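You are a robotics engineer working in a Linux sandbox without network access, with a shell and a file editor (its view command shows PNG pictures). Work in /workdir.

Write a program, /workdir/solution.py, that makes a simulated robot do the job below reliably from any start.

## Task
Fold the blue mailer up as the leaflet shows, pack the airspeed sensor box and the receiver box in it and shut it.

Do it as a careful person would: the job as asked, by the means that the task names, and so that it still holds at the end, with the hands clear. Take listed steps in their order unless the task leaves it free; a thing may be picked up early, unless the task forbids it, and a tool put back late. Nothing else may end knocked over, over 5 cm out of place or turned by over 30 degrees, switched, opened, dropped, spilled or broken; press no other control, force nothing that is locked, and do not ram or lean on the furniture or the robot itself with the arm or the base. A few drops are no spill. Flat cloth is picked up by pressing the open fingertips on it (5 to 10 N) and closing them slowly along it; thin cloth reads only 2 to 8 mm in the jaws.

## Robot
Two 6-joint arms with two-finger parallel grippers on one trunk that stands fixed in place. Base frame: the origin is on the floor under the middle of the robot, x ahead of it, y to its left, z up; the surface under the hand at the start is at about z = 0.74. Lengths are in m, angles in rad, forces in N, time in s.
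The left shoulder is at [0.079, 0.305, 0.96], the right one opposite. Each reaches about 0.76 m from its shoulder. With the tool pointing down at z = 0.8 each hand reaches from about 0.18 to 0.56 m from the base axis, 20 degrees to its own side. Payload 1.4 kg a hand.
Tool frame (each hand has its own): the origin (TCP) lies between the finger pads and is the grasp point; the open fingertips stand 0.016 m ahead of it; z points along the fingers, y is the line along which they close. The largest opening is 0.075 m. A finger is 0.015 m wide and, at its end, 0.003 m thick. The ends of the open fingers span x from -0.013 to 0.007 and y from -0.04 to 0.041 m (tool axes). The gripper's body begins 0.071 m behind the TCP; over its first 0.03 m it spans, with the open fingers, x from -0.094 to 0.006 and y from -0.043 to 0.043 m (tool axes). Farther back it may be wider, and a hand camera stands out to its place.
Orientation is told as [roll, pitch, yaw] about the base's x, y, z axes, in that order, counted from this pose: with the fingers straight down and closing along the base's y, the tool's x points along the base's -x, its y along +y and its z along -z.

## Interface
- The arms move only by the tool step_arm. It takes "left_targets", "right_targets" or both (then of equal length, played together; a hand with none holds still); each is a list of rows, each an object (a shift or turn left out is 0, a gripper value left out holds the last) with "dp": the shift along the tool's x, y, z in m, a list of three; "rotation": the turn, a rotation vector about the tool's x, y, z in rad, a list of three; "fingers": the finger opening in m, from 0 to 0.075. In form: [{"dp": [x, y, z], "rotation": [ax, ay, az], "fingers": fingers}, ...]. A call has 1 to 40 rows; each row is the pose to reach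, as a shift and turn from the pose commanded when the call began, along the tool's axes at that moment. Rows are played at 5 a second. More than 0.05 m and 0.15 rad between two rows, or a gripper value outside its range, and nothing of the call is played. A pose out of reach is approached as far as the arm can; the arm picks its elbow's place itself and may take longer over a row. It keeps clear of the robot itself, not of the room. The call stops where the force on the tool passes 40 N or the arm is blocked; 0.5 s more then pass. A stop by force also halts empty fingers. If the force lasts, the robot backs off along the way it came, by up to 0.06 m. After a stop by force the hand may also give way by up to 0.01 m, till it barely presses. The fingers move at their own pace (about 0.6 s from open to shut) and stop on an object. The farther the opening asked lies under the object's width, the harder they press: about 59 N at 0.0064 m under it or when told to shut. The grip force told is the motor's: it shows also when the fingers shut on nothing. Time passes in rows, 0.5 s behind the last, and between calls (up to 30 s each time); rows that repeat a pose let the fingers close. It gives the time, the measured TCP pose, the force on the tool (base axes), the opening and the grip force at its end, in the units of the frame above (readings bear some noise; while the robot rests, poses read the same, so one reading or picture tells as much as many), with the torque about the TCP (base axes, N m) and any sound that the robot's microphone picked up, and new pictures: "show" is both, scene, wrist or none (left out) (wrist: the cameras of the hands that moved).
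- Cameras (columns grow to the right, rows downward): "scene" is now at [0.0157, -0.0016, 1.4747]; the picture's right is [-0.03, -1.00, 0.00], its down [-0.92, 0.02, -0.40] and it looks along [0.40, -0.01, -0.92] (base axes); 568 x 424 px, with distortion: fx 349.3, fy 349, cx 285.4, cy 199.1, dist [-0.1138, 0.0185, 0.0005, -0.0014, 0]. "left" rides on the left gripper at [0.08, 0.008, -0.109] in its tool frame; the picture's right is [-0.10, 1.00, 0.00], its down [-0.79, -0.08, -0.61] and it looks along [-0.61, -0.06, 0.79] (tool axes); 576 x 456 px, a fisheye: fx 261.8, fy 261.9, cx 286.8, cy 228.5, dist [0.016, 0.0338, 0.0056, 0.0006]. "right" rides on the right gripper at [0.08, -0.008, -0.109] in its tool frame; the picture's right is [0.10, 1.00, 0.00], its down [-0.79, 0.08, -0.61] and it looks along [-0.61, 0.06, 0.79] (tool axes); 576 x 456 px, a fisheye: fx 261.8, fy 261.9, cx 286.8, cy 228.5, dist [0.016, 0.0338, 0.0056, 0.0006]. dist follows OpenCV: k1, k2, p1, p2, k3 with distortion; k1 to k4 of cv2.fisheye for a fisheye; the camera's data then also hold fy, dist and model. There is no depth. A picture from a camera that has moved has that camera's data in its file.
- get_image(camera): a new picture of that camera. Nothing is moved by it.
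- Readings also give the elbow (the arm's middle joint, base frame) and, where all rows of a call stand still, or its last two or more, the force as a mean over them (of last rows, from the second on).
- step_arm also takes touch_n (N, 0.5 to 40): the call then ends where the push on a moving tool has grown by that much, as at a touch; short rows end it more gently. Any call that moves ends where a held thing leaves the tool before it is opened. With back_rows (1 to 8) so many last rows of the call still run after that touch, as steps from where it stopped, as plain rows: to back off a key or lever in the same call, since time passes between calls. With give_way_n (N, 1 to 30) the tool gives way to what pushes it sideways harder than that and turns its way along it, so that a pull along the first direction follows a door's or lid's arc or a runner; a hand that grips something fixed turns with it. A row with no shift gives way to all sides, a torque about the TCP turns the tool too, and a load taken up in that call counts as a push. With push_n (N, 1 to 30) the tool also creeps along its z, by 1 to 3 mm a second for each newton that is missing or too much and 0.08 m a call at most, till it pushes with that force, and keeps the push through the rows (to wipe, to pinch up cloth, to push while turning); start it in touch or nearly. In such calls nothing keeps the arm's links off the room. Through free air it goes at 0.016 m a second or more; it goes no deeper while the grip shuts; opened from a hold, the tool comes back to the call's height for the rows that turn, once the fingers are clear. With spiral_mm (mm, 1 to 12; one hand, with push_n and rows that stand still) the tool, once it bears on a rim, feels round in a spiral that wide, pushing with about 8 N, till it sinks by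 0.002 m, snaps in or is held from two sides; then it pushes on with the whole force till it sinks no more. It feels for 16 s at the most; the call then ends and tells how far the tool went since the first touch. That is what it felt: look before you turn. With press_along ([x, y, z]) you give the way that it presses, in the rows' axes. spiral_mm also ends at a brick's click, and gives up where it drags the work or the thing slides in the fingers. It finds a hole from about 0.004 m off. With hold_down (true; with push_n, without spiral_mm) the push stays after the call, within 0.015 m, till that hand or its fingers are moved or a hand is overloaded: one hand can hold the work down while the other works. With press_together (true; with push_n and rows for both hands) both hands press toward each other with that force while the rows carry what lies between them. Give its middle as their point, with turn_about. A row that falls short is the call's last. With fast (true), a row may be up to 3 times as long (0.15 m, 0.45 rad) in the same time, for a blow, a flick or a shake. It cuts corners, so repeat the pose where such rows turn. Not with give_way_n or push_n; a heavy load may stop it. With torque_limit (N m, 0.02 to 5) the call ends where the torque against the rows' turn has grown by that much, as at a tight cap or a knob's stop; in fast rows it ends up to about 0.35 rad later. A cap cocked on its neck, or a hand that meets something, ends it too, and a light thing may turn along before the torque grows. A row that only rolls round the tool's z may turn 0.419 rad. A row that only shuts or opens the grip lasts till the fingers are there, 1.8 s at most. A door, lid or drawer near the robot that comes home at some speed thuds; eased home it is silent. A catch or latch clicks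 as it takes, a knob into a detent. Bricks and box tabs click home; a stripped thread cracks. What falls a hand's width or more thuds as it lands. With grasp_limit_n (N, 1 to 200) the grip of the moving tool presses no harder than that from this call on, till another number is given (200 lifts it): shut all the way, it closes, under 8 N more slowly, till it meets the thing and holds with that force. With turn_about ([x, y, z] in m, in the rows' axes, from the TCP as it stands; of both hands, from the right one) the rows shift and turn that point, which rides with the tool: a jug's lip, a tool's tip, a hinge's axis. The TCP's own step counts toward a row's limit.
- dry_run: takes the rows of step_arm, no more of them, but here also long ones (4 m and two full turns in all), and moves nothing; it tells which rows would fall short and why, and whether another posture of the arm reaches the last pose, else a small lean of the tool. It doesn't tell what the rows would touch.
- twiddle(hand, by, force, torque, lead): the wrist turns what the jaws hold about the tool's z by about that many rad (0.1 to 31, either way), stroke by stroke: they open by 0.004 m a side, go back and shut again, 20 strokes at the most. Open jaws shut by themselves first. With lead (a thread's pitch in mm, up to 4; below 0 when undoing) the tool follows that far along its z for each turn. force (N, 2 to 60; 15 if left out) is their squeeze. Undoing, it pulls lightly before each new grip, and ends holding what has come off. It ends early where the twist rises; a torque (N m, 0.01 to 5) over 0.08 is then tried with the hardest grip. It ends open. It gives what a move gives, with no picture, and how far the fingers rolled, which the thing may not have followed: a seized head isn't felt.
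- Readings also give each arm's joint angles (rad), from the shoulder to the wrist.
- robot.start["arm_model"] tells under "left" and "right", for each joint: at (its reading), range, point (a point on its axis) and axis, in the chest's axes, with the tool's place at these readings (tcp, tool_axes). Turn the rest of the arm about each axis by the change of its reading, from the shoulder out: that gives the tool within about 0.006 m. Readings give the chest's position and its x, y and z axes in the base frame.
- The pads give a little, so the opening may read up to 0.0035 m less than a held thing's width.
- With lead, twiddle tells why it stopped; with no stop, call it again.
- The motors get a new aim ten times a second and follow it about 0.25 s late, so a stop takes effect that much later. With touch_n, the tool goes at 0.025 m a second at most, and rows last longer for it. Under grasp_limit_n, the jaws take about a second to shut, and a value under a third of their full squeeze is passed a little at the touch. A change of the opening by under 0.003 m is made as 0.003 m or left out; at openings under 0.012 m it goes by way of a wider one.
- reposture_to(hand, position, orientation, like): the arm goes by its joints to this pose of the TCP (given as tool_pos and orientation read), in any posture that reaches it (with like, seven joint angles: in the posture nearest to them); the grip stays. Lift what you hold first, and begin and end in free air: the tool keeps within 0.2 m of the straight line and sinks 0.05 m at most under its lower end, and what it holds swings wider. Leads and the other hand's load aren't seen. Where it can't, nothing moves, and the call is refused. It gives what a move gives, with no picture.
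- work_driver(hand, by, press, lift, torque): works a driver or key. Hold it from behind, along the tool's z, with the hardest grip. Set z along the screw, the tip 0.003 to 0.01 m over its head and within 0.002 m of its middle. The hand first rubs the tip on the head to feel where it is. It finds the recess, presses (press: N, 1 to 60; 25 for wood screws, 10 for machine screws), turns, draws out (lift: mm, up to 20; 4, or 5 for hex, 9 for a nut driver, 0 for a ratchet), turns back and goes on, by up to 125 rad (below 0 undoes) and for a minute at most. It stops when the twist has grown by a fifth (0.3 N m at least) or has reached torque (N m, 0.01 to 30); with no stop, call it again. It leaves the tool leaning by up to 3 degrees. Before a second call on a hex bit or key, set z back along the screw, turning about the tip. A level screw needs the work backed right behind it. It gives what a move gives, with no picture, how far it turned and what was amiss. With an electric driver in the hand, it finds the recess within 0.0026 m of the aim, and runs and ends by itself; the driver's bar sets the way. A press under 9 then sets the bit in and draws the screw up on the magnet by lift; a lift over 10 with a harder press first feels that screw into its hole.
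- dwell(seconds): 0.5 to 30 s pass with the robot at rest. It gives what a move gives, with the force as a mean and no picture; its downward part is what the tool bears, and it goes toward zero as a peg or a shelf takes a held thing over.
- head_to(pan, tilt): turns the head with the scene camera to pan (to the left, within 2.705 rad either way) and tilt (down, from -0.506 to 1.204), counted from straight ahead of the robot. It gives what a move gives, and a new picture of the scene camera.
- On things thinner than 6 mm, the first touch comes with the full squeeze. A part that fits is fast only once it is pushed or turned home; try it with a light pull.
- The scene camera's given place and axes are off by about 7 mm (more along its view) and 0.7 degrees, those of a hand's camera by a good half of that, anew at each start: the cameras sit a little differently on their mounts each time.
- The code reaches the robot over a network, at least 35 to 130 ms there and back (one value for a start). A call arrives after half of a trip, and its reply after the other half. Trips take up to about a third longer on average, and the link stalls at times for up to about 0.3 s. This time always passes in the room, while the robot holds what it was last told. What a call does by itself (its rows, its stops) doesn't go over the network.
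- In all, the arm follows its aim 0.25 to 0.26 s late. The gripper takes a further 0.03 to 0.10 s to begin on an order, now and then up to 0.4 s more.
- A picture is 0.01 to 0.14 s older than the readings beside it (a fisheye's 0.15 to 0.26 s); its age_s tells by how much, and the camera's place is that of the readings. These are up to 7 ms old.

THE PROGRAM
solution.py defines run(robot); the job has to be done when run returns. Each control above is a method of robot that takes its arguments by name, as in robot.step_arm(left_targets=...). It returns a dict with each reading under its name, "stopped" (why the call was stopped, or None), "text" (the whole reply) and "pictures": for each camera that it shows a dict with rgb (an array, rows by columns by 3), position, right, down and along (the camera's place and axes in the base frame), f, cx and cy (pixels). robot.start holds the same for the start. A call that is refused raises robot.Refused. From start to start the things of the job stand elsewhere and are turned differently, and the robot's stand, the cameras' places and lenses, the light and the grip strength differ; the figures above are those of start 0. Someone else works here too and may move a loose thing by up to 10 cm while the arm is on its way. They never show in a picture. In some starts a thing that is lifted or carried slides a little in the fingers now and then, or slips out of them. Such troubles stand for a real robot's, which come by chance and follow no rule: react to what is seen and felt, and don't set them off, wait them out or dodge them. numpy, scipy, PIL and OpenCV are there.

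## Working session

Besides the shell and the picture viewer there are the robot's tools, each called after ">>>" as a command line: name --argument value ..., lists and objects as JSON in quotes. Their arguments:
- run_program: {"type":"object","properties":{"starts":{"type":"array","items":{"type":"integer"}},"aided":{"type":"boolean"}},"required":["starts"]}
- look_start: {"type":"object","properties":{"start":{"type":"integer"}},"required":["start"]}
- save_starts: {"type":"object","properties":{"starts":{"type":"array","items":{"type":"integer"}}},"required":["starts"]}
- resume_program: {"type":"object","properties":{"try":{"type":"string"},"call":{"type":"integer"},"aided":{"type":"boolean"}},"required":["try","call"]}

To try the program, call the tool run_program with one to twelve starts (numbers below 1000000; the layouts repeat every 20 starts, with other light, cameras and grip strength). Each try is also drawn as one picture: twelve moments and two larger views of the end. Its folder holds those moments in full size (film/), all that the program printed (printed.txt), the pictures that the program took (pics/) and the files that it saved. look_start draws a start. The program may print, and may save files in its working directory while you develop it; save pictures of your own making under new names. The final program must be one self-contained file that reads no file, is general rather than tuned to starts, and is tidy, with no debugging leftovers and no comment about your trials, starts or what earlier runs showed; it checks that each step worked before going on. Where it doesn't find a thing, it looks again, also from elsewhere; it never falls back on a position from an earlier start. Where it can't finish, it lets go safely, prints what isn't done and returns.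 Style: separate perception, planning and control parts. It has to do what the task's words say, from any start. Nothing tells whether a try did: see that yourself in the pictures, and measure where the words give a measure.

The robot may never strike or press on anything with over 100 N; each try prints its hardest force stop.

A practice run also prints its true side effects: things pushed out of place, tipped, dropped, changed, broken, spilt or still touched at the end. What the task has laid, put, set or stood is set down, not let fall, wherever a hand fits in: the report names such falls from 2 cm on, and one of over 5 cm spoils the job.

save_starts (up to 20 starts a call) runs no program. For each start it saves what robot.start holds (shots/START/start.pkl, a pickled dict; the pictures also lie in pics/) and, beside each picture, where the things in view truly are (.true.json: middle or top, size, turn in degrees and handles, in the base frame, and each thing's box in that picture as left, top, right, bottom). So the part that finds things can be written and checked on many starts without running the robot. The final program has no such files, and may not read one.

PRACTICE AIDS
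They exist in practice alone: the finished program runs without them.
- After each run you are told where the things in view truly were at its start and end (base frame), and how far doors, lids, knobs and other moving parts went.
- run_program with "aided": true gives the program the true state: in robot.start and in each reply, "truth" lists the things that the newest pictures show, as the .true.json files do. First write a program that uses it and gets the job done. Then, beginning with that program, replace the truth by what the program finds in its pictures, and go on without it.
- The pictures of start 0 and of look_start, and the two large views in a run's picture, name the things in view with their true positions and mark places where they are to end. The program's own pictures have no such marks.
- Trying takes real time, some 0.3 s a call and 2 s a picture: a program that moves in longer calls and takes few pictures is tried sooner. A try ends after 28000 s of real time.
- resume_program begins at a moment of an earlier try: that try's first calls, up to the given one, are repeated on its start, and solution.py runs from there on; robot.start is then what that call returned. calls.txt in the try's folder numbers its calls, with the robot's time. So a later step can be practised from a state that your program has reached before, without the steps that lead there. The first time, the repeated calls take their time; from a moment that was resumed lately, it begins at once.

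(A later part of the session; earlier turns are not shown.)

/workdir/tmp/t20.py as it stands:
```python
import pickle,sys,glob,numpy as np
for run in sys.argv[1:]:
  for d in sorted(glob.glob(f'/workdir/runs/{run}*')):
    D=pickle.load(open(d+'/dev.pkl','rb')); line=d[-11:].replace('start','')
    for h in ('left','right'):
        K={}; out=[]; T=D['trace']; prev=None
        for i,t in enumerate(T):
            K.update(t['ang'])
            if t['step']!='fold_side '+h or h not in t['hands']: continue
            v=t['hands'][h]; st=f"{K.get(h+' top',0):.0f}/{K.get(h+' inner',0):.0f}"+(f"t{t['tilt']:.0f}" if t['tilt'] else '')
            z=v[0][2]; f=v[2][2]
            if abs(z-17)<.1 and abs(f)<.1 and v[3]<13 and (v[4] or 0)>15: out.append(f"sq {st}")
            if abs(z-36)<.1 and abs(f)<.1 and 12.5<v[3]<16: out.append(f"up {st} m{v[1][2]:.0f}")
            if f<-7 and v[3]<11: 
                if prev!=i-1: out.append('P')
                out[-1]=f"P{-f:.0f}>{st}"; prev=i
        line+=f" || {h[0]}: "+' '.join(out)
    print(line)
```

```bash
cd /workdir; python dev/tr.py 118_start72 236 312 | cut -c1-260
```

```text
-- straighten_walls left
237 t563 l[340 118 140] m[-0 -0 1] w75 r[342 -212 140] m[2 -2 -1] w75 |   
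-- fold_side left
240 t566 r[403 -93 103] m[-1 1 -1] w0 |   
242 t568 r[418 -91 25] m[2 -2 -2] w0 |   
243 t571 r[418 -91 5] m[-4 -7 -2] f[0 0 -22] w0 |   
245 t574 l[404 188 30] m[0 0 1] w50 |   
247 t577 l[404 176 0] m[1 -6 -1] f[0 -10 -4] w51 g4 |   
248 t582 l[404 192 79] m[-0 -0 -0] w50 |   lI=17
250 t583 r[418 -91 5] m[2 -4 2] f[0 0 -13] w0 |   
251 t586 l[411 190 8] m[-1 1 -0] w0 |   
252 t588 l[411 143 53] m[-2 -0 -2] f[0 -0 1] w0 |   lI=27 lP=8 lO=15
253 t591 l[391 34 109] m[1 0 4] f[0 -1 -0] w71 |   lI=33 lP=10 lO=78
254 t592 l[391 12 93] m[1 -2 6] f[0 -1 -1] w61 |   lP=13 lI=38 lO=90
255 t593 l[391 5 75] m[1 -3 7] f[0 -1 -1] w55 |   lP=20 lI=55 lBE=97
256 t594 l[391 7 58] m[1 -4 3] f[0 -1 -2] w46 |   lP=21 lI=85
257 t596 l[391 15 44] m[1 -4 5] f[0 -1 -2] w36 |   lP=19 lI=109 lBE=94
258 t596 l[391 22 36] m[1 -4 5] f[0 -1 -2] w26 |   lFE=92 lP=17 lI=130 lBE=91
259 t600 l[391 34 17] m[2 -2 0] f[0 0 -3] w28 |   lFE=90 lP=31 lBE=90
260 t602 r[416 -90 25] m[1 0 -1] w0 l[391 40 17] m[-0 -4 -4] f[0 0 -3] F[-0 1 -1] w40 | (411 -37 -0.8)  lI=123 lO=89 rFE=93 lP=24
261 t605 l[391 40 17] m[-1 2 -4] w9 g38 | (411 -46 -0.6)  lO=90 lP=57
262 t606 l[391 42 36] m[-1 2 -4] w12 g4 | (411 -41 -0.8) tilt4 lI=122 lP=54
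263 t608 l[391 42 36] m[-2 4 -4] w8 g56 | (409 -41 -0.5) tilt3 lP=58 rFE=83
264 t610 l[391 42 36] m[-1 3 -4] w9 g6 | (410 -41 -0.4) tilt3 lI=120 lP=60
265 t611 l[391 42 36] m[-10 10 -14] f[0 0 -8] F[0 -1 -4] w9 g6 | (402 -36 -0.3) tilt4 
266 t613 l[391 42 22] m[-13 9 -12] f[0 0 -11] F[1 -0 -8] w9 g4 |   lI=119 lP=60
267 t614 l[391 42 11] m[-13 9 -9] f[0 0 -14] F[1 -1 -12] w10 g6 |   
268 t616 l[391 42 9] m[-7 5 -4] w9 g4 | (405 -40 -1.0)  
269 t618 l[391 42 36] m[-1 1 -2] w14 | (410 -41 -1.2) tilt9 lI=121 lP=53 rO=3
270 t620 l[391 42 36] m[-3 7 -2] w9 g52 | (409 -37 -0.0) tilt9 lP=59 rFE=70 rO=1
271 t622 l[391 42 36] m[-3 7 -2] w9 g8 |  tilt9 lI=120
272 t624 l[391 42 36] m[-14 11 -22] f[0 0 -14] F[0 -0 -7] w9 g11 | (400 -35 -0.4) tilt6 rBE=92 lP=60 rFE=80
273 t625 l[391 42 14] m[-17 11 -12] f[0 0 -17] F[1 -1 -14] w10 g5 |   lI=118
274 t627 l[391 42 9] m[-4 3 -3] w9 g4 | (410 -42 -1.0) tilt2 
275 t629 l[391 42 36] m[-1 1 -1] w14 | (412 -41 -0.9) tilt9 lI=121 lP=54 rO=2
276 t632 l[391 42 36] m[-4 8 -2] w9 g56 | (411 -36 0.3) tilt9 lI=120 rFE=70 lP=60 rO=2
277 t633 l[391 42 36] m[-4 8 -2] w9 g9 |  tilt9 
278 t635 l[391 42 36] m[-11 9 -17] f[0 0 -10] F[0 -0 -5] w9 g6 | (405 -36 -0.0) tilt9 rFE=77
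279 t637 l[391 42 19] m[-14 11 -14] f[0 0 -13] F[1 -1 -9] w10 g7 | (404 -35 -0.8)  rFE=80
280 t638 l[391 42 9] m[-5 2 -2] w9 g4 | (412 -42 -1.0) tilt1 lI=119 lP=61 rO=0
281 t640 l[391 42 36] m[-1 1 -1] w14 | (413 -40 -0.9) tilt9 lI=120 lP=54 rO=2
282 t643 l[391 42 36] m[-3 7 -2] w9 g44 | (413 -37 0.3) tilt8 lP=59 rFE=72 rO=1
283 t644 l[391 42 36] m[-2 6 -2] w9 g13 |  tilt8 
284 t646 l[391 42 36] m[-17 13 -28] f[0 0 -18] F[0 -0 -9] w9 g11 | (404 -34 -0.2)  lI=119 lP=60 rFE=80
285 t649 l[391 42 9] m[-1 2 2] w9 g11 | (417 -43 -0.4) tilt2 
286 t651 l[391 42 36] m[-0 1 1] w14 | (416 -41 -0.4) tilt8 lI=121 lP=54 rO=2
287 t653 l[391 42 36] m[-1 5 -1] w8 g56 |  tilt8 lP=58 rFE=70 rO=1
288 t654 l[391 42 36] m[-1 4 -1] w9 g10 | (416 -40 -0.0) tilt8 lP=60
289 t656 l[391 42 36] m[-7 7 -10] f[0 0 -8] F[0 -0 -5] w9 g6 | (410 -39 0.3) tilt9 lI=119 rFE=72
290 t657 l[391 42 26] m[-11 8 -15] f[0 0 -11] F[0 -0 -6] w9 g7 | (409 -38 -0.4)  rFE=80
291 t659 l[391 42 11] m[-11 8 -4] f[0 0 -14] w9 g7 |   lP=61
292 t660 l[391 42 9] m[-4 3 -0] w9 g6 | (415 -42 -0.8)  
293 t662 l[391 42 36] m[1 1 -1] w14 | (416 -42 -1.2) tilt9 lI=121 lP=54
294 t669 l[391 42 36] m[-1 4 -1] w9 g28 | (416 -40 -0.0) tilt8 lP=59 rFE=70
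295 t671 l[391 42 36] m[-1 4 -1] w9 g28 |  tilt8 
296 t673 l[391 42 36] m[-9 7 -15] f[0 0 -14] F[0 -0 -10] w9 g28 | (411 -38 0.2) tilt8 lI=120 rFE=73 lP=60 rO=2
297 t674 l[391 42 21] m[-11 8 -13] f[0 0 -17] F[1 -0 -13] w9 g28 |   rFE=80 rO=1
298 t676 l[391 42 9] m[-6 4 2] F[1 -1 -2] w9 g28 | (415 -41 -0.0) tilt1 
299 t679 r[416 -94 3] m[-6 -5 -1] f[0 0 -22] w0 |   
300 t680 l[391 42 9] m[-4 0 3] w30 |   lI=115 lP=51
301 t682 l[391 42 95] m[-0 1 2] w30 |   lI=75 lP=35 lO=52
302 t684 l[341 117 140] m[-1 -0 -1] w74 |   L=-0
303 t688 r[416 -94 108] m[2 -0 3] w0 |   
304 t690 l[341 117 140] m[-1 0 -1] w74 r[341 -213 140] m[0 -1 -0] w75 |   F=83
305 t694 l[463 143 142] m[-1 -1 1] w74 r[463 -237 142] m[2 -0 2] w75 |   
308 t697 l[341 117 140] m[-0 1 -0] w74 r[341 -213 140] m[1 1 -0] w75 |   
311 t701 r[405 -88 103] m[-1 1 1] w0 |   F=84
```

```bash
cd /workdir; cat src/p5_plans.py
```

```text
# ----------------------------------------------------------------------------------------
# Planning: the use of the table
# ----------------------------------------------------------------------------------------

GRASP_PITCH, GRASP_HEIGHT = 27.0, 3.0
WORK_X, WING_YAW, GRIP_X = 409.0, 5.0, 188.0


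def choose_places(clear):
    """Where the blank is to lie while its wing is picked up, and where it is to be folded."""
    x, y = TABLE.cells[:, 0, 0], TABLE.cells[0, :, 1]
    lane = y[largest_patch(clear[(x > 340) & (x < 470)].mean(0, keepdims=True) > 0.75)[0]]
    middle = min(lane.max() - 328, max(lane.min() + 290, 0))
    depth = x[clear[:, np.abs(y - middle - 20) < 90].mean(1) > 0.8]
    ahead = min(max(depth.min() + 40, 268), depth.max() - 296)
    return vec(np.clip(ahead, 250, 290), middle, WING_YAW), vec(WORK_X, middle, 0)


def drag_zone(start, goal):
    """The cells that the flat blank passes over."""
    return TABLE.cover([face for t in np.linspace(-0.05, 1.15, 13)
                        for face in Mailer(start + t * (goal - start)).faces()], 10)


def flat_zone(place):
    """The cells that the flat blank and the hand at its wing need."""
    return TABLE.cover([apply(flat_frame(*place), block(*bounds, 0, 0))
                        for bounds in ((-130, 298, -152, 152), (140, 250, 0, 215), (-70, 70, -238, 238))])


def work_zone(place):
    """The cells that the mailer and the hands low beside it need while it is folded."""
    return TABLE.cover([apply(flat_frame(*place), block(*bounds, 0, 0))
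                        for bounds in ((-150, 90, -238, 238), (-70, 60, -310, 310))])


def fetch_zone(place):
    """The cells where the hand that fetches a box would have little room beside the folded mailer."""
    return TABLE.cover([apply(flat_frame(*place), block(-300, 400, -205, 205, 0, 0))])


def grasp(hand, place, height):
    """The aim, in the table frame, that takes a box across its long sides."""
    yaw = (-SIGN[hand] * place[2] + 88) % 180 - 88
    return aim(-3, 0, height, 0, 0, GRASP_PITCH).moved(flat_frame(*place[:2], -SIGN[hand] * yaw))


def room_to_grasp(hand, item, place):
    """How far the hand that takes a box stays from the side of a folded mailer at that place."""
    jaws = grasp(hand, item.place, GRASP_HEIGHT)
    x, y, _ = apply(inv(flat_frame(*place)) @ jaws.tool, np.vstack([*hand_parts(75), CAMERA_BODY])).T
    return min(SIGN[hand] * y[x > -WALL_X - 20], default=np.inf) - SIDE_Y


def choose_hand(arms, place, lean=12):
    """The nearer of the hands that can take a box there, or None."""
    hands = HANDS if place[1] > 0 else HANDS[::-1]
    return next((hand for hand in hands if arms[hand].reaches(grasp(hand, place, 3), lean)), None)


def choose_spot(arms, item, clear, zone):
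    """The nearest place on the clear table and out of the zone that a box can be set down at."""
    hand, spots = choose_hand(arms, item.place), []
    for yaw in (0, -90 * SIGN.get(hand, 0)):
        def fitting(cells, margins):
            size = np.int32((item.size[:2] + margins) / TABLE.STEP) | 1
            return cv2.erode(cells.astype(np.uint8), np.ones(size[::-1] if yaw else size, np.uint8)) > 0

        spots += [(norm(cell - item.place[:2]) + abs(yaw) / 3, *cell, yaw)
                  for cell in TABLE.cells[fitting(clear, (24, 36)) & fitting(~zone, (6, 6))]]
    for _, *spot in sorted(spots)[::5]:
        if hand and spot[0] > 230 and arms[hand].reaches(grasp(hand, spot, 3)):
            return np.array(spot)
    return None


# ----------------------------------------------------------------------------------------
# Planning: motions of the left hand in the mailer frame
# ----------------------------------------------------------------------------------------

SURVEY = [aim(*pose, opening=75) for pose in (
    (330, 170, 220, 0, 10, 15), (400, 190, 200, 45, 0, 25), (430, 150, 160, 90, 0, 25),
    (350, 115, 110, 90, -20, 30), (380, 130, 90, 20, 30, 10), (430, 140, 100, 10, 55, 10),
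    (370, 130, 80, -15, 55, 10), (390, 110, 100, 0, 0, 27), (430, 220, 130, 0, 15, 0),
    (300, 230, 170, 20, 20, 25))]
LOOKOUT = aim(-70, 165, 140, 45, 10, 25, opening=75)
SIDE_LOOKOUT = aim(52, 190, 142, 0, 45, -2, opening=75)
BESIDE_EARS = aim(0, 190, 100, 20, 42, 10)
OTHER_LOOKOUTS = [aim(*pose, opening=75) for pose in (
    (-75, 110, 165, 15, 0, 15), (-20, 270, 170, 20, 10, 15), (70, 280, 150, 0, 10, 20), (-60, 250, 190, 60, 10, 25))]

# Where one hand presses the mailer down while the other works.
HOLD_LID = aim(170, 50, CARD, 90, -12, 25).pushing(0, 0, -18)
HOLD_FLAT_FLOOR = aim(0, 50, CARD, 90, -8, 33).pushing(0, 0, -14)
HOLD_FRONT_WALL = aim(-84, 45, CARD, 90, -14, 25).pushing(0, 0, -14)
HOLD_SIDE_FLAP = aim(0, 185, CARD, 0, 15, 0).pushing(0, 0, -14)
HOLD_FLOOR_BACK = aim(18, 36, CARD, 90, -10, 34).pushing(0, 0, -24)
HOLD_FLOOR = aim(5, 46, CARD, 90, -10, 23).pushing(0, 0, -22)
OVER_FLOOR = aim(5, 42, 25, 90, -10, 34)
HOLD_FLOOR_FRONT = aim(-10, 35, CARD, 90, -8, 12).pushing(0, 0, -20)
HOLD_FRONT_EDGE = replace(aim(-WALL_X, 45, WALL_HEIGHT + CARD / 2, 0, 52, 16), at=vec(-2, 0, FINGER_END)).pushing(1.5, 0, -11.5)


def crease_force(angle, length, lever):
    """The push on a panel that holds its crease at that angle."""
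    return 0.75 * length * np.radians(min(angle, 11 + 0.445 * (angle - 11))) / lever


def on_panel(name, angles, point, push, lean, at, opening=0.0):
    """An aim at a point of the flat blank, folded by the angles, pushing the way that its panel folds."""
    placed = panel_frames(angles)[name]
    return Aim(apply(placed, point), attitude(*lean), opening, push * placed[:3, 2], vec(*at))


def dragging(start, goal, flat):
    """Aims in the table frame that press a fingertip on the mailer and take it from place to place."""
    count = 1 + int(max(abs(goal - start) / [25, 25, 10]))
    spot = (95, 75, CARD) if flat else (0, 180, CARD)
    points = [apply(flat_frame(*place), spot) for place in np.linspace(start, goal, count + 1)]
    way = (points[-1] - points[-2]) / (norm(points[-1] - points[-2]) + 0.5)
    points.append(points[-1] + (8 + 0.08 * norm(points[-1] - points[0])) * way)
    return [Aim(point, attitude(0, 12, np.interp(point[0], [320, 560], [0, 25])), force=4.8 * way - 6 * Z)
            for point in points]


@dataclass
class Pry:
    """Lifts a flat flap by its cut edge: the outer finger pushes it towards its crease and up."""
    x: float
    edge: float
    length: float
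    top: float
    push: float
    opening: float
    last_roll: float

    def at(self, out, height, inward=0, up=0):
        roll = np.interp(-out, [4, 30], [5, self.last_roll])
        return Aim(vec(self.x, self.edge + out, height), attitude(0, roll, 0), self.opening,
                   vec(0, -inward, up), vec(0, self.opening / 2, FINGER_END))

    def hover(self):
        return self.at(12, 30)

    def touch(self):
        return [self.at(*values) for values in (
            (12, 12), (9, 4), (8, 0, 0, -2), (8, 0, 0, -3), (0, 0, 4, -3), (0, 0, 6, -4),
            (0, 0, self.push, -4), (0, 0, self.push, -4))]

    def lift(self, out, height):
        """From where the finger has met the edge."""
        path = []
        for angle in np.linspace(0, self.top, 2 + int(np.radians(self.top) * self.length / 9))[1:]:
            cos, sin = cos_sin(angle)
            end = out + self.length * (cos - 1), height + self.length * sin
            path.append(self.at(*end, self.push * cos, 1.7 - 0.6 * self.push * sin))
        return path + [self.at(end[0] + 4, end[1]), self.at(16, end[1]), self.at(16, end[1] + 25)]


PRY_WING = Pry(x=186, edge=WING_END, length=54, top=38, push=8, opening=75, last_roll=5)
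PRY_SIDE = Pry(x=-6, edge=INNER_END, length=62, top=62, push=10, opening=50, last_roll=24)


def on_wing(back, wing, y=109, z=CARD / 2, yaw=14, opening=0.0, finger=0.0, lid=0.0):
    """The jaws about the lid's wing; `finger` is the tool's y that is placed."""
    jaws = replace(aim(GRIP_X, y, z, yaw, 90, 0, opening), at=vec(0, finger, FINGER_END))
    return jaws.moved(panel_frames({"back": back, "lid": lid, "left wing": wing})["left wing"])


def scooping_wing(y, z, down=0):
    return replace(on_wing(0, 43, yaw=0, opening=24, finger=12), point=vec(GRIP_X, y, z)).pushing(0, 0, -down)


def carrying_wing(grip, back, wing, push=1.0, down=0.0):
    """The back wall is turned by way of the lid and its wing, pinched at x = grip.

    What a push downward does to the wall is taken off the push sideways.
    """
    cos, sin = cos_sin(back)
    force = push * crease_force(back, 180, WALL_HEIGHT)
    top = on_panel("back", {"back": back}, (LID_X, 100, CARD / 2), force, (), Z)
    if down:
        top = top.pushing(-max(force + down * cos, 0) / sin, 0, -down)
    tool = frame(origin=(grip - GRIP_X) * vec(cos, 0, sin)) @ on_wing(back, wing).tool
    return replace(top, attitude=tool[:3, :3], at=apply(inv(tool), top.point))


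def tilting(grip, front, back, wing):
    """The same with the front wall held on the table, so that the floor rises about it."""
    return carrying_wing(grip, back, wing, 0).moved(inv(panel_frames({"front": front})["front"]))


def at_front_edge(front, depth, gap=0):
    """Shut fingers against the front wall's edge, their end some depth under it."""
    force = 0 if gap else crease_force(front, 180, 63)
    edge = on_panel("front", {"front": front}, (-WALL_X - WALL_HEIGHT, 27, 0), force, (90, -22, 34), (3, 0, FINGER_END))
    return replace(edge, point=edge.point - (gap + 1, 0, depth), force=edge.force + (0 if gap else X))


def on_front_wall(front, push=1.0, pitch=46):
    return on_panel("front", {"front": front}, (-WALL_X - 52, 26, -2), push * crease_force(front, 180, 52),
                    (90, -22, pitch), (3, 0, FINGER_END))


def astride_front_wall(front):
    """The jaws about the front wall, from above."""
    return on_panel("front", {"front": front}, (-WALL_X - 42, 20, CARD / 2), 0, (90, front - 90, 22), FINGER_END * Z)


def sweeping_side(angle, way):
    """The side of the fingertip that meets a panel that is swept over, by the panel's angle."""
    return -2.5 + way * np.interp(angle, [50, 120], [5.5, -5.5]), 0, FINGER_END


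def on_ear(wall, wall_angle, ear, yaw, height, push=1.0, gap=0, roll=62):
    way = 1 if wall == "back" else -1
    return on_panel(f"left {wall} ear", {wall: wall_angle, f"left {wall} ear": ear},
                    (way * (WALL_X + height), EAR_Y + 41, -gap), push * crease_force(ear, 57, 41),
                    (yaw, roll, 5), sweeping_side(ear, way))


def folding_ear(wall, wall_angle):
    """Aims beside the flat ear, then round to well past square, and back out.

    The finger pushes low and rises as it goes, so that the wall does not tip and ground the ear.
    """
    yaws = (-3, -3, -5, -8, -15, -24, -28, -30) if wall == "back" else (-5, -5, -5, -5, -5, -5, -5, -3)
    fold = [on_ear(wall, np.interp(ear, [90, 150], [wall_angle, 72]), ear, yaw, height, 1, 0 if ear else 20, roll)
            for ear, yaw, height, roll in zip((0, 15, 40, 65, 90, 112, 133, 157 if wall == "back" else 153), yaws,
                                              (11, 11, 13, 14, 15, 14, 13, 13), (48, 50, 55, 60, 62, 62, 62, 62))]
    yaw = -25 if wall == "back" else -8
    leave = [on_ear(wall, 74, 122, yaw, 10, roll=60), on_ear(wall, 74, 100, yaw, 8, 0.5, roll=58),
             aim(0, 125, 18, yaw, 58, 5), aim(0, 175, 30, -5, 50, 5)]
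    return [fold[0].shifted(0, 40, 12), fold[0].shifted(0, 20, 2)] + fold, leave


def straightening(wall):
    """Aims that push a leaning wall past upright, from its end."""
    way, yaw = (1, 4) if wall == "back" else (-1, -8)
    before, pushed, after = (
        on_panel(wall, {wall: angle}, (way * (WALL_X + 34), 82, -gap), push, (yaw, 66, 5), sweeping_side(0, way))
        for angle, gap, push in ((69, 12, 0), (97, 0, 1), (80, 8, 0)))
    return [before.shifted(0, 60, 20), before, pushed, after, after.shifted(0, 60, 20)]


SIDE_X = -20.0


def side_angles(outer, top, inner):
    return {"left outer": outer, "left top": top, "left inner": inner}


def scooping_side(y, z, down=0):
    return Aim(vec(0, y, z), attitude(0, np.interp(y, (214, 234), (52, 43)), 15), 0, -down * Z, vec(3, 2, FINGER_END))


def under_side(outer, top, inner):
    """The inner finger lifts the side flap by the back of its inner wall, opening as it goes."""
    x, roll, pitch, opening = (np.interp(outer, (20, 42, 64, 84), values) for values in (
        (0, 0.37 * SIDE_X, 0.73 * SIDE_X, SIDE_X), (52, 56, 58, 58), (15, 20, 22, 22), (0, 0, 30, 70)))
    return on_panel("left inner", side_angles(outer, top, inner), (x, INNER_Y + 42, -1),
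                    0.7, (0, roll, pitch), (2, -opening / 2 - 1, FINGER_END), opening)


def round_side(outer, top, inner, height):
    """The inner finger rolls the inner wall over while the outer one backs the outer wall."""
    angles = side_angles(outer, top, inner)
    finger = on_panel("left inner", angles, (SIDE_X, INNER_Y + 42, -0.5), 0, (), Z)
    _, out, up = on_panel("left outer", angles, (0, SIDE_Y + height, 0), 0, (), Z).point - finger.point
    opening = np.hypot(out, up)
    return Aim(finger.point, attitude(0, np.degrees(np.arctan2(-up, out)), 19), opening,
               vec(0, -1, -1 - (inner > 80)), vec(2, -opening / 2, FINGER_END))


def raising_side(outer):
    return [under_side(*angles) for angles in ((42, 8, 20), (64, 9, 22), (84, 10, 24)) if angles[0] > outer]


def rolling_side(bend):
    return [round_side(87, top, inner, height) for top, inner, height in (
        (16, 48, 44), (18, 72, 40), (18, 95, 36), (20, 115, 32), (22, 128, 30)) if top + inner > bend]


def astride_side(z, opening, y=90, down=0):
    return Aim(vec(SIDE_X, y, z), attitude(0, 0, 16), opening, -down * Z, vec(2, 0, FINGER_END))


def behind_wing(wing, push=1.0, gap=0, roll=65):
    """The fingertip behind the standing lid's wing; pushed back, the lid leans as far as it can."""
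    yaw = np.interp(wing, (20, 45, 70, 92, 115, 135, 152), (0, -2, -7, -15, -24, -30, -34))
    lever, lid = np.interp(wing, (20, 70), (42, 35)), np.interp(wing, (80, 115), (-1, -5))
    return on_panel("left wing", {"back": 88.5, "lid": lid, "left wing": wing}, (184, WING_Y + lever, -gap),
                    push * max(crease_force(wing, 100, lever), 1.2), (yaw, roll, 5), sweeping_side(wing, 1))


def folding_wing(wing):
    """Aims to the back of the wing, over the side wall that it rubs on, round to well past square, and back out."""
    start = behind_wing(wing, 0, gap=16, roll=55)
    rub, fold = ([behind_wing(angle) for angle in angles if angle > wing + 5]
                 for angles in ((20, 34, 46, 58, 70, 80), (92, 115, 135, 152, 167)))
    leave = [behind_wing(*values) for values in ((135, 0.5), (105, 0.2), (80, 0))]
    return [aim(10, 170, 140, 10, 55, 5), start.shifted(0, 28, 15), start], rub, fold, leave + [aim(-10, 150, 130, 0, 60, 5)]


def beside_mailer(x):
    return aim(min(x, 130), 250, 105, 0, 0, GRASP_PITCH)


def packing():
    """Aims that bring a box to the front wall, over it and between the wings, and the one that sets it down."""
    jaws = aim(3, 27, CARD + GRASP_HEIGHT + 4, 0, -7, GRASP_PITCH + 4)
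    return jaws.shifted(-65, 150, 100), [jaws.shifted(-65, 0, 100), jaws.shifted(0, 0, 100)], jaws


TUCK_STOP = 116.0    # where the tuck flap meets the edges of the folded wings


def on_tuck(tuck, lid, opening=0.0, down=0):
    """The jaws about the tuck flap, from above its corner."""
    placed = panel_frames({"back": 89, "lid": lid, "tuck": tuck})["tuck"]
    return Aim(apply(placed, (TUCK_X + 42, 48, CARD / 2)), placed[:3, :3] @ turn(90 * Y) @ attitude(90, 0, 52),
               opening, -down * Z, (FINGER_END - 8) * Z)


def against_tuck(lid, tuck, lever, push=0.0, drag=0.0, roll=0.0, gap=0):
    """The near fingertip of the open jaws on the tuck flap, pushing on it and dragging towards its end."""
    placed = panel_frames({"back": 89, "lid": lid, "tuck": tuck})["tuck"]
    return Aim(apply(placed, (TUCK_X + lever, 10, -gap)), attitude(90, roll, 32), 64,
               placed[:3, :3] @ vec(drag, 0, push), vec(2, -32, FINGER_END))


def astride_lid(lid, lever, down):
    """The fingertips on the lid and on the tuck flap, which lies on the wings, both as far from their crease."""
    near = against_tuck(lid, TUCK_STOP, lever).point
    ahead, _, up = on_lid(lid, 0, 0, lever=lever).point - near
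    opening = np.hypot(ahead, up) + 1
    return Aim(near, attitude(90, np.degrees(np.arctan2(-up, ahead)), 32), opening, -down * Z, vec(2, -opening / 2, FINGER_END))


def on_lid(lid, roll, opening, down=0, gap=0, lever=43):
    """The far fingertip on the lid."""
    point = apply(panel_frames({"back": 89, "lid": lid})["lid"], (TUCK_X - lever, 10, -gap))
    return Aim(point, attitude(90, roll, 32), opening, -down * Z, vec(2, opening / 2, FINGER_END))


PRESS_LID = [on_lid(88, 10, 60, 3), on_lid(90, 10, 60, 6)]


def bending_tuck(first_lid, first_tuck):
    """Aims to the tuck flap, and aims that bend it till it lies on the wings.

    The lid is let lean forward early, lest the finger slide towards the crease.
    """
    start = against_tuck(first_lid, first_tuck, 50, roll=-6 - first_lid / 2, gap=10)
    bend = [against_tuck(max(lid, first_lid + lid / 3), tuck, *values) for lid, tuck, *values in (
        (19, 50, 50, 0.7, -0.4, -3), (23, 62, 50, 1.2, -0.7, 0), (25, 80, 49, 1.8, -0.7, 3),
        (25, 98, 48, 2.2, -0.3, 5), (25, TUCK_STOP, 46, 3, 0.2, 5)) if tuck > first_tuck + 6]
    lean = against_tuck(max(11, first_lid + 5), first_tuck + 2, 50, 0.35, -0.2, -5)
    return [aim(-50, 90, 245, 90, -20, 35, 64), start.shifted(-10, 10, 20), start], [lean] + bend


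def shutting(first_lid):
    """Aims that take the fold between the fingers, lead the tuck flap in behind the front wall and press the lid home."""
    lid = max(26, first_lid + 10)
    take = [astride_lid(lid, 44, 2).pushing(ahead, 0, -2) for ahead in (1.5, 1, 0.5)]
    lead = [astride_lid(*values) for values in ((45, 42.5, 2), (57, 41, 2), (69, 39.5, 2)) if values[0] > lid + 5]
    press = [on_lid(*values) for values in (
        (71, -25, 46, 2), (74, -10, 52, 2), (80, 5, 56, 2))]
    return take + lead + press + PRESS_LID
```

```bash
cd /workdir; python dev/tr.py 118_start73 234 254 | cut -c1-200; echo; python dev/tr.py 118_start76 236 262 | cut -c1-200; echo;  python dev/tr.py 118_start83 246 268 | cut -c1-200; python tmp/t20.py 118
```

```text
-- fold_side left
234 t554 l[386 34 109] m[1 1 2] f[0 -1 -0] w70 |   lP=10 lI=28 lO=80
235 t555 l[387 11 93] m[1 -0 2] f[0 -1 -1] w60 |   lP=15 lI=36 lO=91 lBE=96
236 t557 l[388 5 75] m[2 -4 5] f[0 -1 -1] w54 |   lP=37 lI=40
237 t558 l[387 7 58] m[2 -4 4] f[0 -1 -2] w46 |   lP=62 lI=42
238 t559 l[387 14 44] m[3 -4 5] f[0 -1 -2] w35 |   lP=86 lFE=96 lI=41 lBE=94
239 t560 l[386 22 36] m[2 -5 7] f[0 -1 -2] F[0 -1 -4] w28 |   lFE=92 lP=89 lI=55 lO=90 lBE=91
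240 t563 l[386 34 17] m[2 -4 1] f[0 0 -3] w28 |   lFE=90 lI=68 lP=92 lBE=90
241 t565 r[418 -88 25] m[-1 -1 -2] w0 l[385 40 17] m[0 -4 -4] f[0 0 -3] F[-0 1 -1] w40 | (409 -38 2.5)  lI=60 lO=89 rFE=93
242 t568 l[385 40 17] m[-2 1 -2] w9 g41 | (410 -47 3.3)  lO=90 lI=110 lP=70
243 t570 l[385 42 36] m[0 1 -0] w14 | (410 -46 2.9)  
244 t572 l[385 42 36] m[0 1 0] w8 g60 |   lI=111 lP=69
245 t573 l[385 42 36] m[0 1 0] w9 g7 |   
246 t575 l[385 42 36] m[-1 1 -1] f[0 0 -8] w9 g7 |   lI=108 lP=72
247 t576 l[385 42 35] m[-1 1 -2] f[0 0 -11] w9 g8 |   lI=100 lP=81 B=88 F=88
248 t578 l[385 42 33] m[1 1 2] w9 g8 | (411 -46 2.9)  
249 t579 l[385 42 33] m[2 -0 3] w30 |   
250 t581 l[385 42 95] m[1 2 -0] w30 |   
251 t583 l[331 114 140] m[1 0 -1] w75 |   
252 t585 r[418 -88 130] m[1 -0 -1] w0 |   
253 t588 l[331 114 140] m[1 0 -1] w75 r[351 -216 140] m[-3 -0 -0] w75 |   B=89
254 t591 l[451 146 142] m[2 -1 2] w75 r[474 -233 142] m[-2 0 0] w75 |   

-- fold_side left
236 t558 l[395 144 109] m[1 -0 2] f[0 -1 -0] w70 |   lP=10 lI=30 lO=80
237 t559 l[396 121 93] m[1 -0 1] f[0 -1 -1] w61 |   lP=15 lI=37 lO=91
238 t561 l[396 115 75] m[1 -3 4] f[0 -1 -1] w55 |   lP=33 lI=44 lBE=95
239 t562 l[396 117 58] m[1 -3 5] f[0 -1 -2] w46 |   lP=53 lI=48
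240 t563 l[396 124 44] m[2 -4 4] f[0 -1 -2] w34 |   lP=80
241 t565 l[395 132 36] m[3 -5 4] f[0 -1 -2] w27 |   lFE=92 lP=84 lI=62 lO=90 lBE=92
242 t567 l[395 144 17] m[1 -4 -0] f[0 0 -3] w29 |   lFE=90 lI=70 lP=89 lBE=89
243 t570 r[423 21 25] m[0 -1 -0] w0 l[395 150 17] m[0 -5 -4] f[0 0 -3] F[-0 1 -1] w40 | (418 69 0.9)  lI=65 rFE=96 B=84
244 t573 l[395 150 17] m[-1 0 -2] w9 g28 | (417 63 0.9)  lI=110 lP=70 B=83
245 t575 l[395 152 36] m[-1 0 -1] w14 g3 | (415 68 0.3) tilt5 lI=103 rO=2
246 t577 l[395 152 36] m[-3 4 -1] w8 g57 | (414 69 0.9) tilt3 lI=108 lP=72 rFE=84
247 t578 l[395 152 36] m[-4 3 -1] w9 g9 |  tilt3 
248 t580 l[395 152 36] m[-12 5 -11] f[0 0 -8] F[1 -0 -4] w9 g6 | (405 70 0.9) tilt5 
249 t582 l[395 152 25] m[-15 5 -12] f[0 0 -11] F[1 -0 -7] w9 g7 | (404 70 0.6)  lI=106 lP=74
250 t583 l[395 152 13] m[-15 5 -11] f[0 0 -14] F[1 -0 -10] w9 g6 |   lI=104 lP=76 rO=0
251 t585 l[395 152 9] m[-6 3 -3] w9 g6 | (412 67 0.1) tilt1 
252 t587 l[395 152 36] m[1 1 -0] w14 |   lI=103
253 t589 l[395 152 36] m[1 1 -0] w9 g57 | (412 65 0.5)  lI=104
254 t591 l[395 152 36] m[1 1 -0] w9 g10 |   
255 t593 l[395 152 36] m[-1 -0 -2] f[0 0 -14] w9 g10 |   lP=79 lI=102
256 t594 l[395 152 34] m[-1 -0 -3] f[0 0 -17] w9 g10 |   lI=100 lP=80 B=87 F=88
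257 t596 l[395 152 31] m[1 1 2] w9 g10 |   
258 t598 l[395 152 31] m[2 -0 2] w30 |   
259 t599 l[395 152 95] m[1 1 0] w30 |   
260 t602 l[343 226 140] m[-3 -0 -2] w75 |   
261 t604 r[423 21 130] m[2 0 2] w0 |   
262 t606 l[343 226 140] m[-3 -0 -2] w75 r[351 -104 140] m[-1 -2 -1] w75 | (413 65 0.5)  

-- fold_side left
246 t602 l[403 208 53] m[-2 -0 -1] f[0 -0 1] w0 |   lI=25 lP=8 lO=16
247 t604 l[388 98 109] m[1 0 2] f[0 -1 -0] w70 |   lP=10 lI=30 lO=79
248 t606 l[389 76 93] m[1 1 1] f[0 -1 -1] w61 |   lP=15 lI=37 lO=91 lBE=97
249 t607 l[390 70 75] m[1 -2 3] f[0 -1 -1] w55 |   lP=36 lI=42
250 t608 l[390 71 58] m[1 -4 4] f[0 -1 -2] w47 |   lP=58 lI=44
251 t610 l[389 79 44] m[1 -4 3] f[0 -1 -2] w34 |   lFE=95 lP=86 lBE=93
252 t611 l[389 87 36] m[1 -4 5] f[0 -1 -2] w24 g2 |   lFE=93 lP=89 lI=61
253 t614 l[388 99 17] m[1 -4 -2] f[0 0 -3] w27 |   lFE=89 lI=70 lO=89 lP=91 lBE=89
254 t616 r[419 -24 25] m[-1 -1 -1] w0 l[388 105 17] m[-0 -4 -5] f[0 0 -3] F[-0 1 -1] w40 | (412 28 2.0)  lI=62 rFE=92 lP=89
255 t619 l[388 105 17] m[-2 1 -3] w8 g36 | (413 19 2.6)  lI=110 lP=70
256 t621 l[388 107 36] m[-1 1 -2] w14 | (411 24 2.4) tilt6 lI=105 rFE=91 rO=3
257 t623 l[388 107 36] m[-5 5 -2] w8 g58 | (408 26 2.6) tilt5 lI=110 rFE=78 rO=1
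258 t625 l[388 107 36] m[-4 5 -2] w9 g9 |  tilt5 
259 t626 l[388 107 36] m[-11 7 -11] f[0 0 -8] F[1 -0 -5] w9 g9 | (403 27 2.9) tilt6 lO=90 lI=108 lP=72 rFE=80
260 t628 l[388 107 25] m[-13 8 -11] f[0 0 -11] F[1 -1 -8] w9 g6 | (403 28 2.4)  lI=106 rBE=93 lP=74
261 t629 l[388 107 14] m[-13 8 -10] f[0 0 -14] F[1 -1 -11] w10 g7 |   lI=101 lP=80 B=86 F=87
262 t631 l[388 107 9] m[-5 3 -2] w9 g6 | (411 24 2.8) tilt1 F=88
263 t633 l[388 107 9] m[-1 1 -2] w30 |   B=87
264 t634 l[388 107 95] m[-1 1 -1] w30 |   
265 t637 l[334 179 140] m[-2 -0 -1] w75 |   
266 t639 r[419 -24 130] m[2 1 -2] w0 |   
267 t642 l[334 179 140] m[-2 -0 -1] w75 r[351 -151 140] m[-2 -1 -1] w75 |   
268 t645 l[455 210 142] m[0 -1 1] w75 r[474 -169 142] m[-0 -1 -0] w75 |   
118_72 || l: sq 57/122 P14>60/119 up 53/121t9 m-2 P17>61/118 up 54/121t9 m-1 P13>61/119 up 54/120t9 m-1 P18>60/119 up 54/121t8 m1 P14>61/119 up 54/121t9 m-1 P17>60/119 P20>35/130 up 43/126t2 m-1 P23>60/119 up 52/122t7 m-1 P13>60/119 up 52/122t8 m-3 P18>60/119 up 52/122t8 m-1 P11>60/119 up 52/122t8 m-1 P17>60/119 up 51/123t6 m-1 P17>60/119 up 52/122t8 m-1 P13>60/119 up 53/122t8 m-1 P18>60/119 up 53/122t8 m-1 P11>60/119 up 53/121t8 m0 P17>61/119 up 53/122t6 m-3 P17>61/119 up 53/122t6 m-5 P13>61/119 up 53/121t7 m-4 P21>61/119 up 54/121t7 m-5 P11>60/119 up 53/121t6 m-4 P17>60/119 || r: 
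118_73 || l: sq 70/110 up 70/109 m-0 P11>81/100 || r: sq 73/107t1 up 79/100 m-1 P8>80/100
118_74 || l: sq 70/110 up 70/109 m-1 P11>80/100 || r: sq 71/109t1 up 70/109 m-2 P11>80/100
118_75 || l: sq 70/110 up 70/105t6 m0 P14>80/100 || r: sq 74/106t1 up 79/100 m1 P8>80/100
118_76 || l: sq 70/110 up 71/103t5 m-1 P14>76/104 up 76/103 m-0 P17>80/100 || r: sq 73/108t1 up 79/100 m-1 P8>80/100
118_77 || l: sq 71/109t1 up 70/109 m-2 P14>80/100 || r: sq 73/107t1 up 80/100 m-1 P8>80/100
118_78 || l: sq 71/109t1 up 70/109 m-0 P14>80/100 || r: sq 73/107t1 up 79/100 m-0 P8>80/100
118_79 || l: sq 70/110t1 up 70/105t6 m-1 P14>80/101 || r: sq 71/110 up 69/109 m-2 P11>80/100
118_80 || l: sq 71/109t1 up 70/109 m-1 P14>80/100 || r: sq 74/106 up 79/100 m-1 P11>80/100
118_81 || l: sq 71/109t1 up 70/109 m-1 P14>80/100 || r: sq 81/99 up 81/98 m-0 P8>82/99
118_82 || l: sq 71/109t1 up 70/109 m0 P14>80/100 || r: sq 73/107t1 up 79/100 m-1 P8>80/100
118_83 || l: sq 70/110 up 70/105t6 m-2 P14>80/101 || r: sq 73/107t1 up 79/100 m-2 P8>80/100
```

```bash
cd /workdir; cat src/p2_models.py | sed -n 1,90p
```

```text
# ----------------------------------------------------------------------------------------
# Shapes of the mailer, the boxes and the hands
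# ----------------------------------------------------------------------------------------

CARD = 2.6
WALL_X, SIDE_Y, WALL_HEIGHT = 56.4, 93.2, 63.1
LID_X, TUCK_X = 119.3, 229.2
EAR_Y, INNER_Y, INNER_END, WING_Y, WING_END = 90.0, 163.0, 223.6, 82.0, 136.0


@dataclass
class Panel:
    """A piece of the flat blank, hinged on its parent."""
    parent: str
    pivot: np.ndarray
    axis: np.ndarray
    outline: np.ndarray


def make_panels():
    """The floor, walls, lid and tuck, and the side panels named "left ear" and so on."""
    def panel(parent, x, y, axis, outline):
        return Panel(parent, vec(x, y, CARD / 2), axis, np.array(outline, float))

    panels = {
        "floor": panel(None, 0, 0, Z, rectangle(-WALL_X, WALL_X, -SIDE_Y, SIDE_Y)),
        "front": panel("floor", -WALL_X, 0, Y, mirrored(
            [(-109.5, 2), (-112.4, 7), (-119.5, 10), (-119.5, EAR_Y), (-WALL_X, EAR_Y)])),
        "back": panel("floor", WALL_X, 0, -Y, rectangle(WALL_X, LID_X, -EAR_Y, EAR_Y)),
        "lid": panel("back", LID_X, 0, -Y, rectangle(LID_X, TUCK_X, -WING_Y, WING_Y)),
        "tuck": panel("lid", TUCK_X, 0, -Y, mirrored(
            [(TUCK_X, 77.6), (268, 77.6), (278, 75), (285.3, 67.6), (288, 57.6)])),
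    }
    ear = [(59.6, EAR_Y), (117.2, EAR_Y), (115.6, 119), (101.2, 141.6), (60, 141.6)]
    wing = [(120.4, WING_Y), (126.8, 100), (135, 111.5), (144, 120), (156, 129), (168.8, WING_END),
            (204, WING_END), (223, 84), (223, WING_Y)]
    for side in HANDS:
        for name, parent, y, outline in (
                ("back ear", "back", EAR_Y, ear),
                ("front ear", "front", EAR_Y, [(-x, y) for x, y in ear]),
                ("outer", "floor", SIDE_Y, rectangle(-57.2, 57.2, SIDE_Y, 156.3)),
                ("top", side + " outer", 156.3, rectangle(-53.4, 53.4, 156.3, INNER_Y)),
                ("inner", side + " top", INNER_Y,
                 [(-53.4, INNER_Y), (53.4, INNER_Y), (50.6, INNER_END), (-50.6, INNER_END)]),
                ("wing", "lid", WING_Y, wing)):
            panels[f"{side} {name}"] = panel(parent, 0, SIGN[side] * y, SIGN[side] * X,
                                             np.array(outline) * [1, SIGN[side]])
    return panels


PANELS = make_panels()
PANEL_NUMBER = {name: number for number, name in enumerate(PANELS)}


def carried_by(crease):
    """Names of the panels that turn with a crease."""
    return [crease] + [name for child, panel in PANELS.items() if panel.parent == crease
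                       for name in carried_by(child)]


def panel_frames(angles, pose=np.eye(4)):
    """For each panel, the frame that takes its points from the flat blank to where they are."""
    frames = {None: pose}
    for name, panel in PANELS.items():
        frames[name] = frames[panel.parent] @ hinge_frame(panel.pivot, panel.axis, angles.get(name, 0))
    return {name: frames[name] for name in PANELS}


class Blank:
    """The flat blank as a map of its panels and as points along their edges."""
    CORNER = vec(-130, -235)

    def __init__(self):
        self.map = np.full((860, 940), -1, np.int16)
        points, normals, owners = [], [], []
        for number, panel in enumerate(PANELS.values()):
            corners = panel.outline
            cv2.fillPoly(self.map, [np.int32(2 * (corners - self.CORNER))[:, ::-1]], number)
            way = np.sign(cv2.contourArea(np.float32(corners), oriented=True))
            for a, b in zip(corners, np.roll(corners, -1, 0)):
                count = int(norm(b - a) / 5)
                for t in (np.arange(count) + 0.5) / max(count, 1):
                    points.append([*(a + t * (b - a)), CARD / 2])
                    normals.append(way * vec(b[1] - a[1], a[0] - b[0], 0) / norm(b - a))
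                    owners.append(number)
        self.points, self.normals, self.owners = np.array(points), np.array(normals), np.array(owners)
        self.cut = self.panel_at(self.points + 1.2 * self.normals) < 0
        self.rims = [np.array([[*(a + t * (b - a)), CARD / 2]
                               for a, b in zip(panel.outline, np.roll(panel.outline, -1, 0))
                               for t in np.arange(0, 1, 1 / (1 + int(norm(b - a) / 25)))])
```

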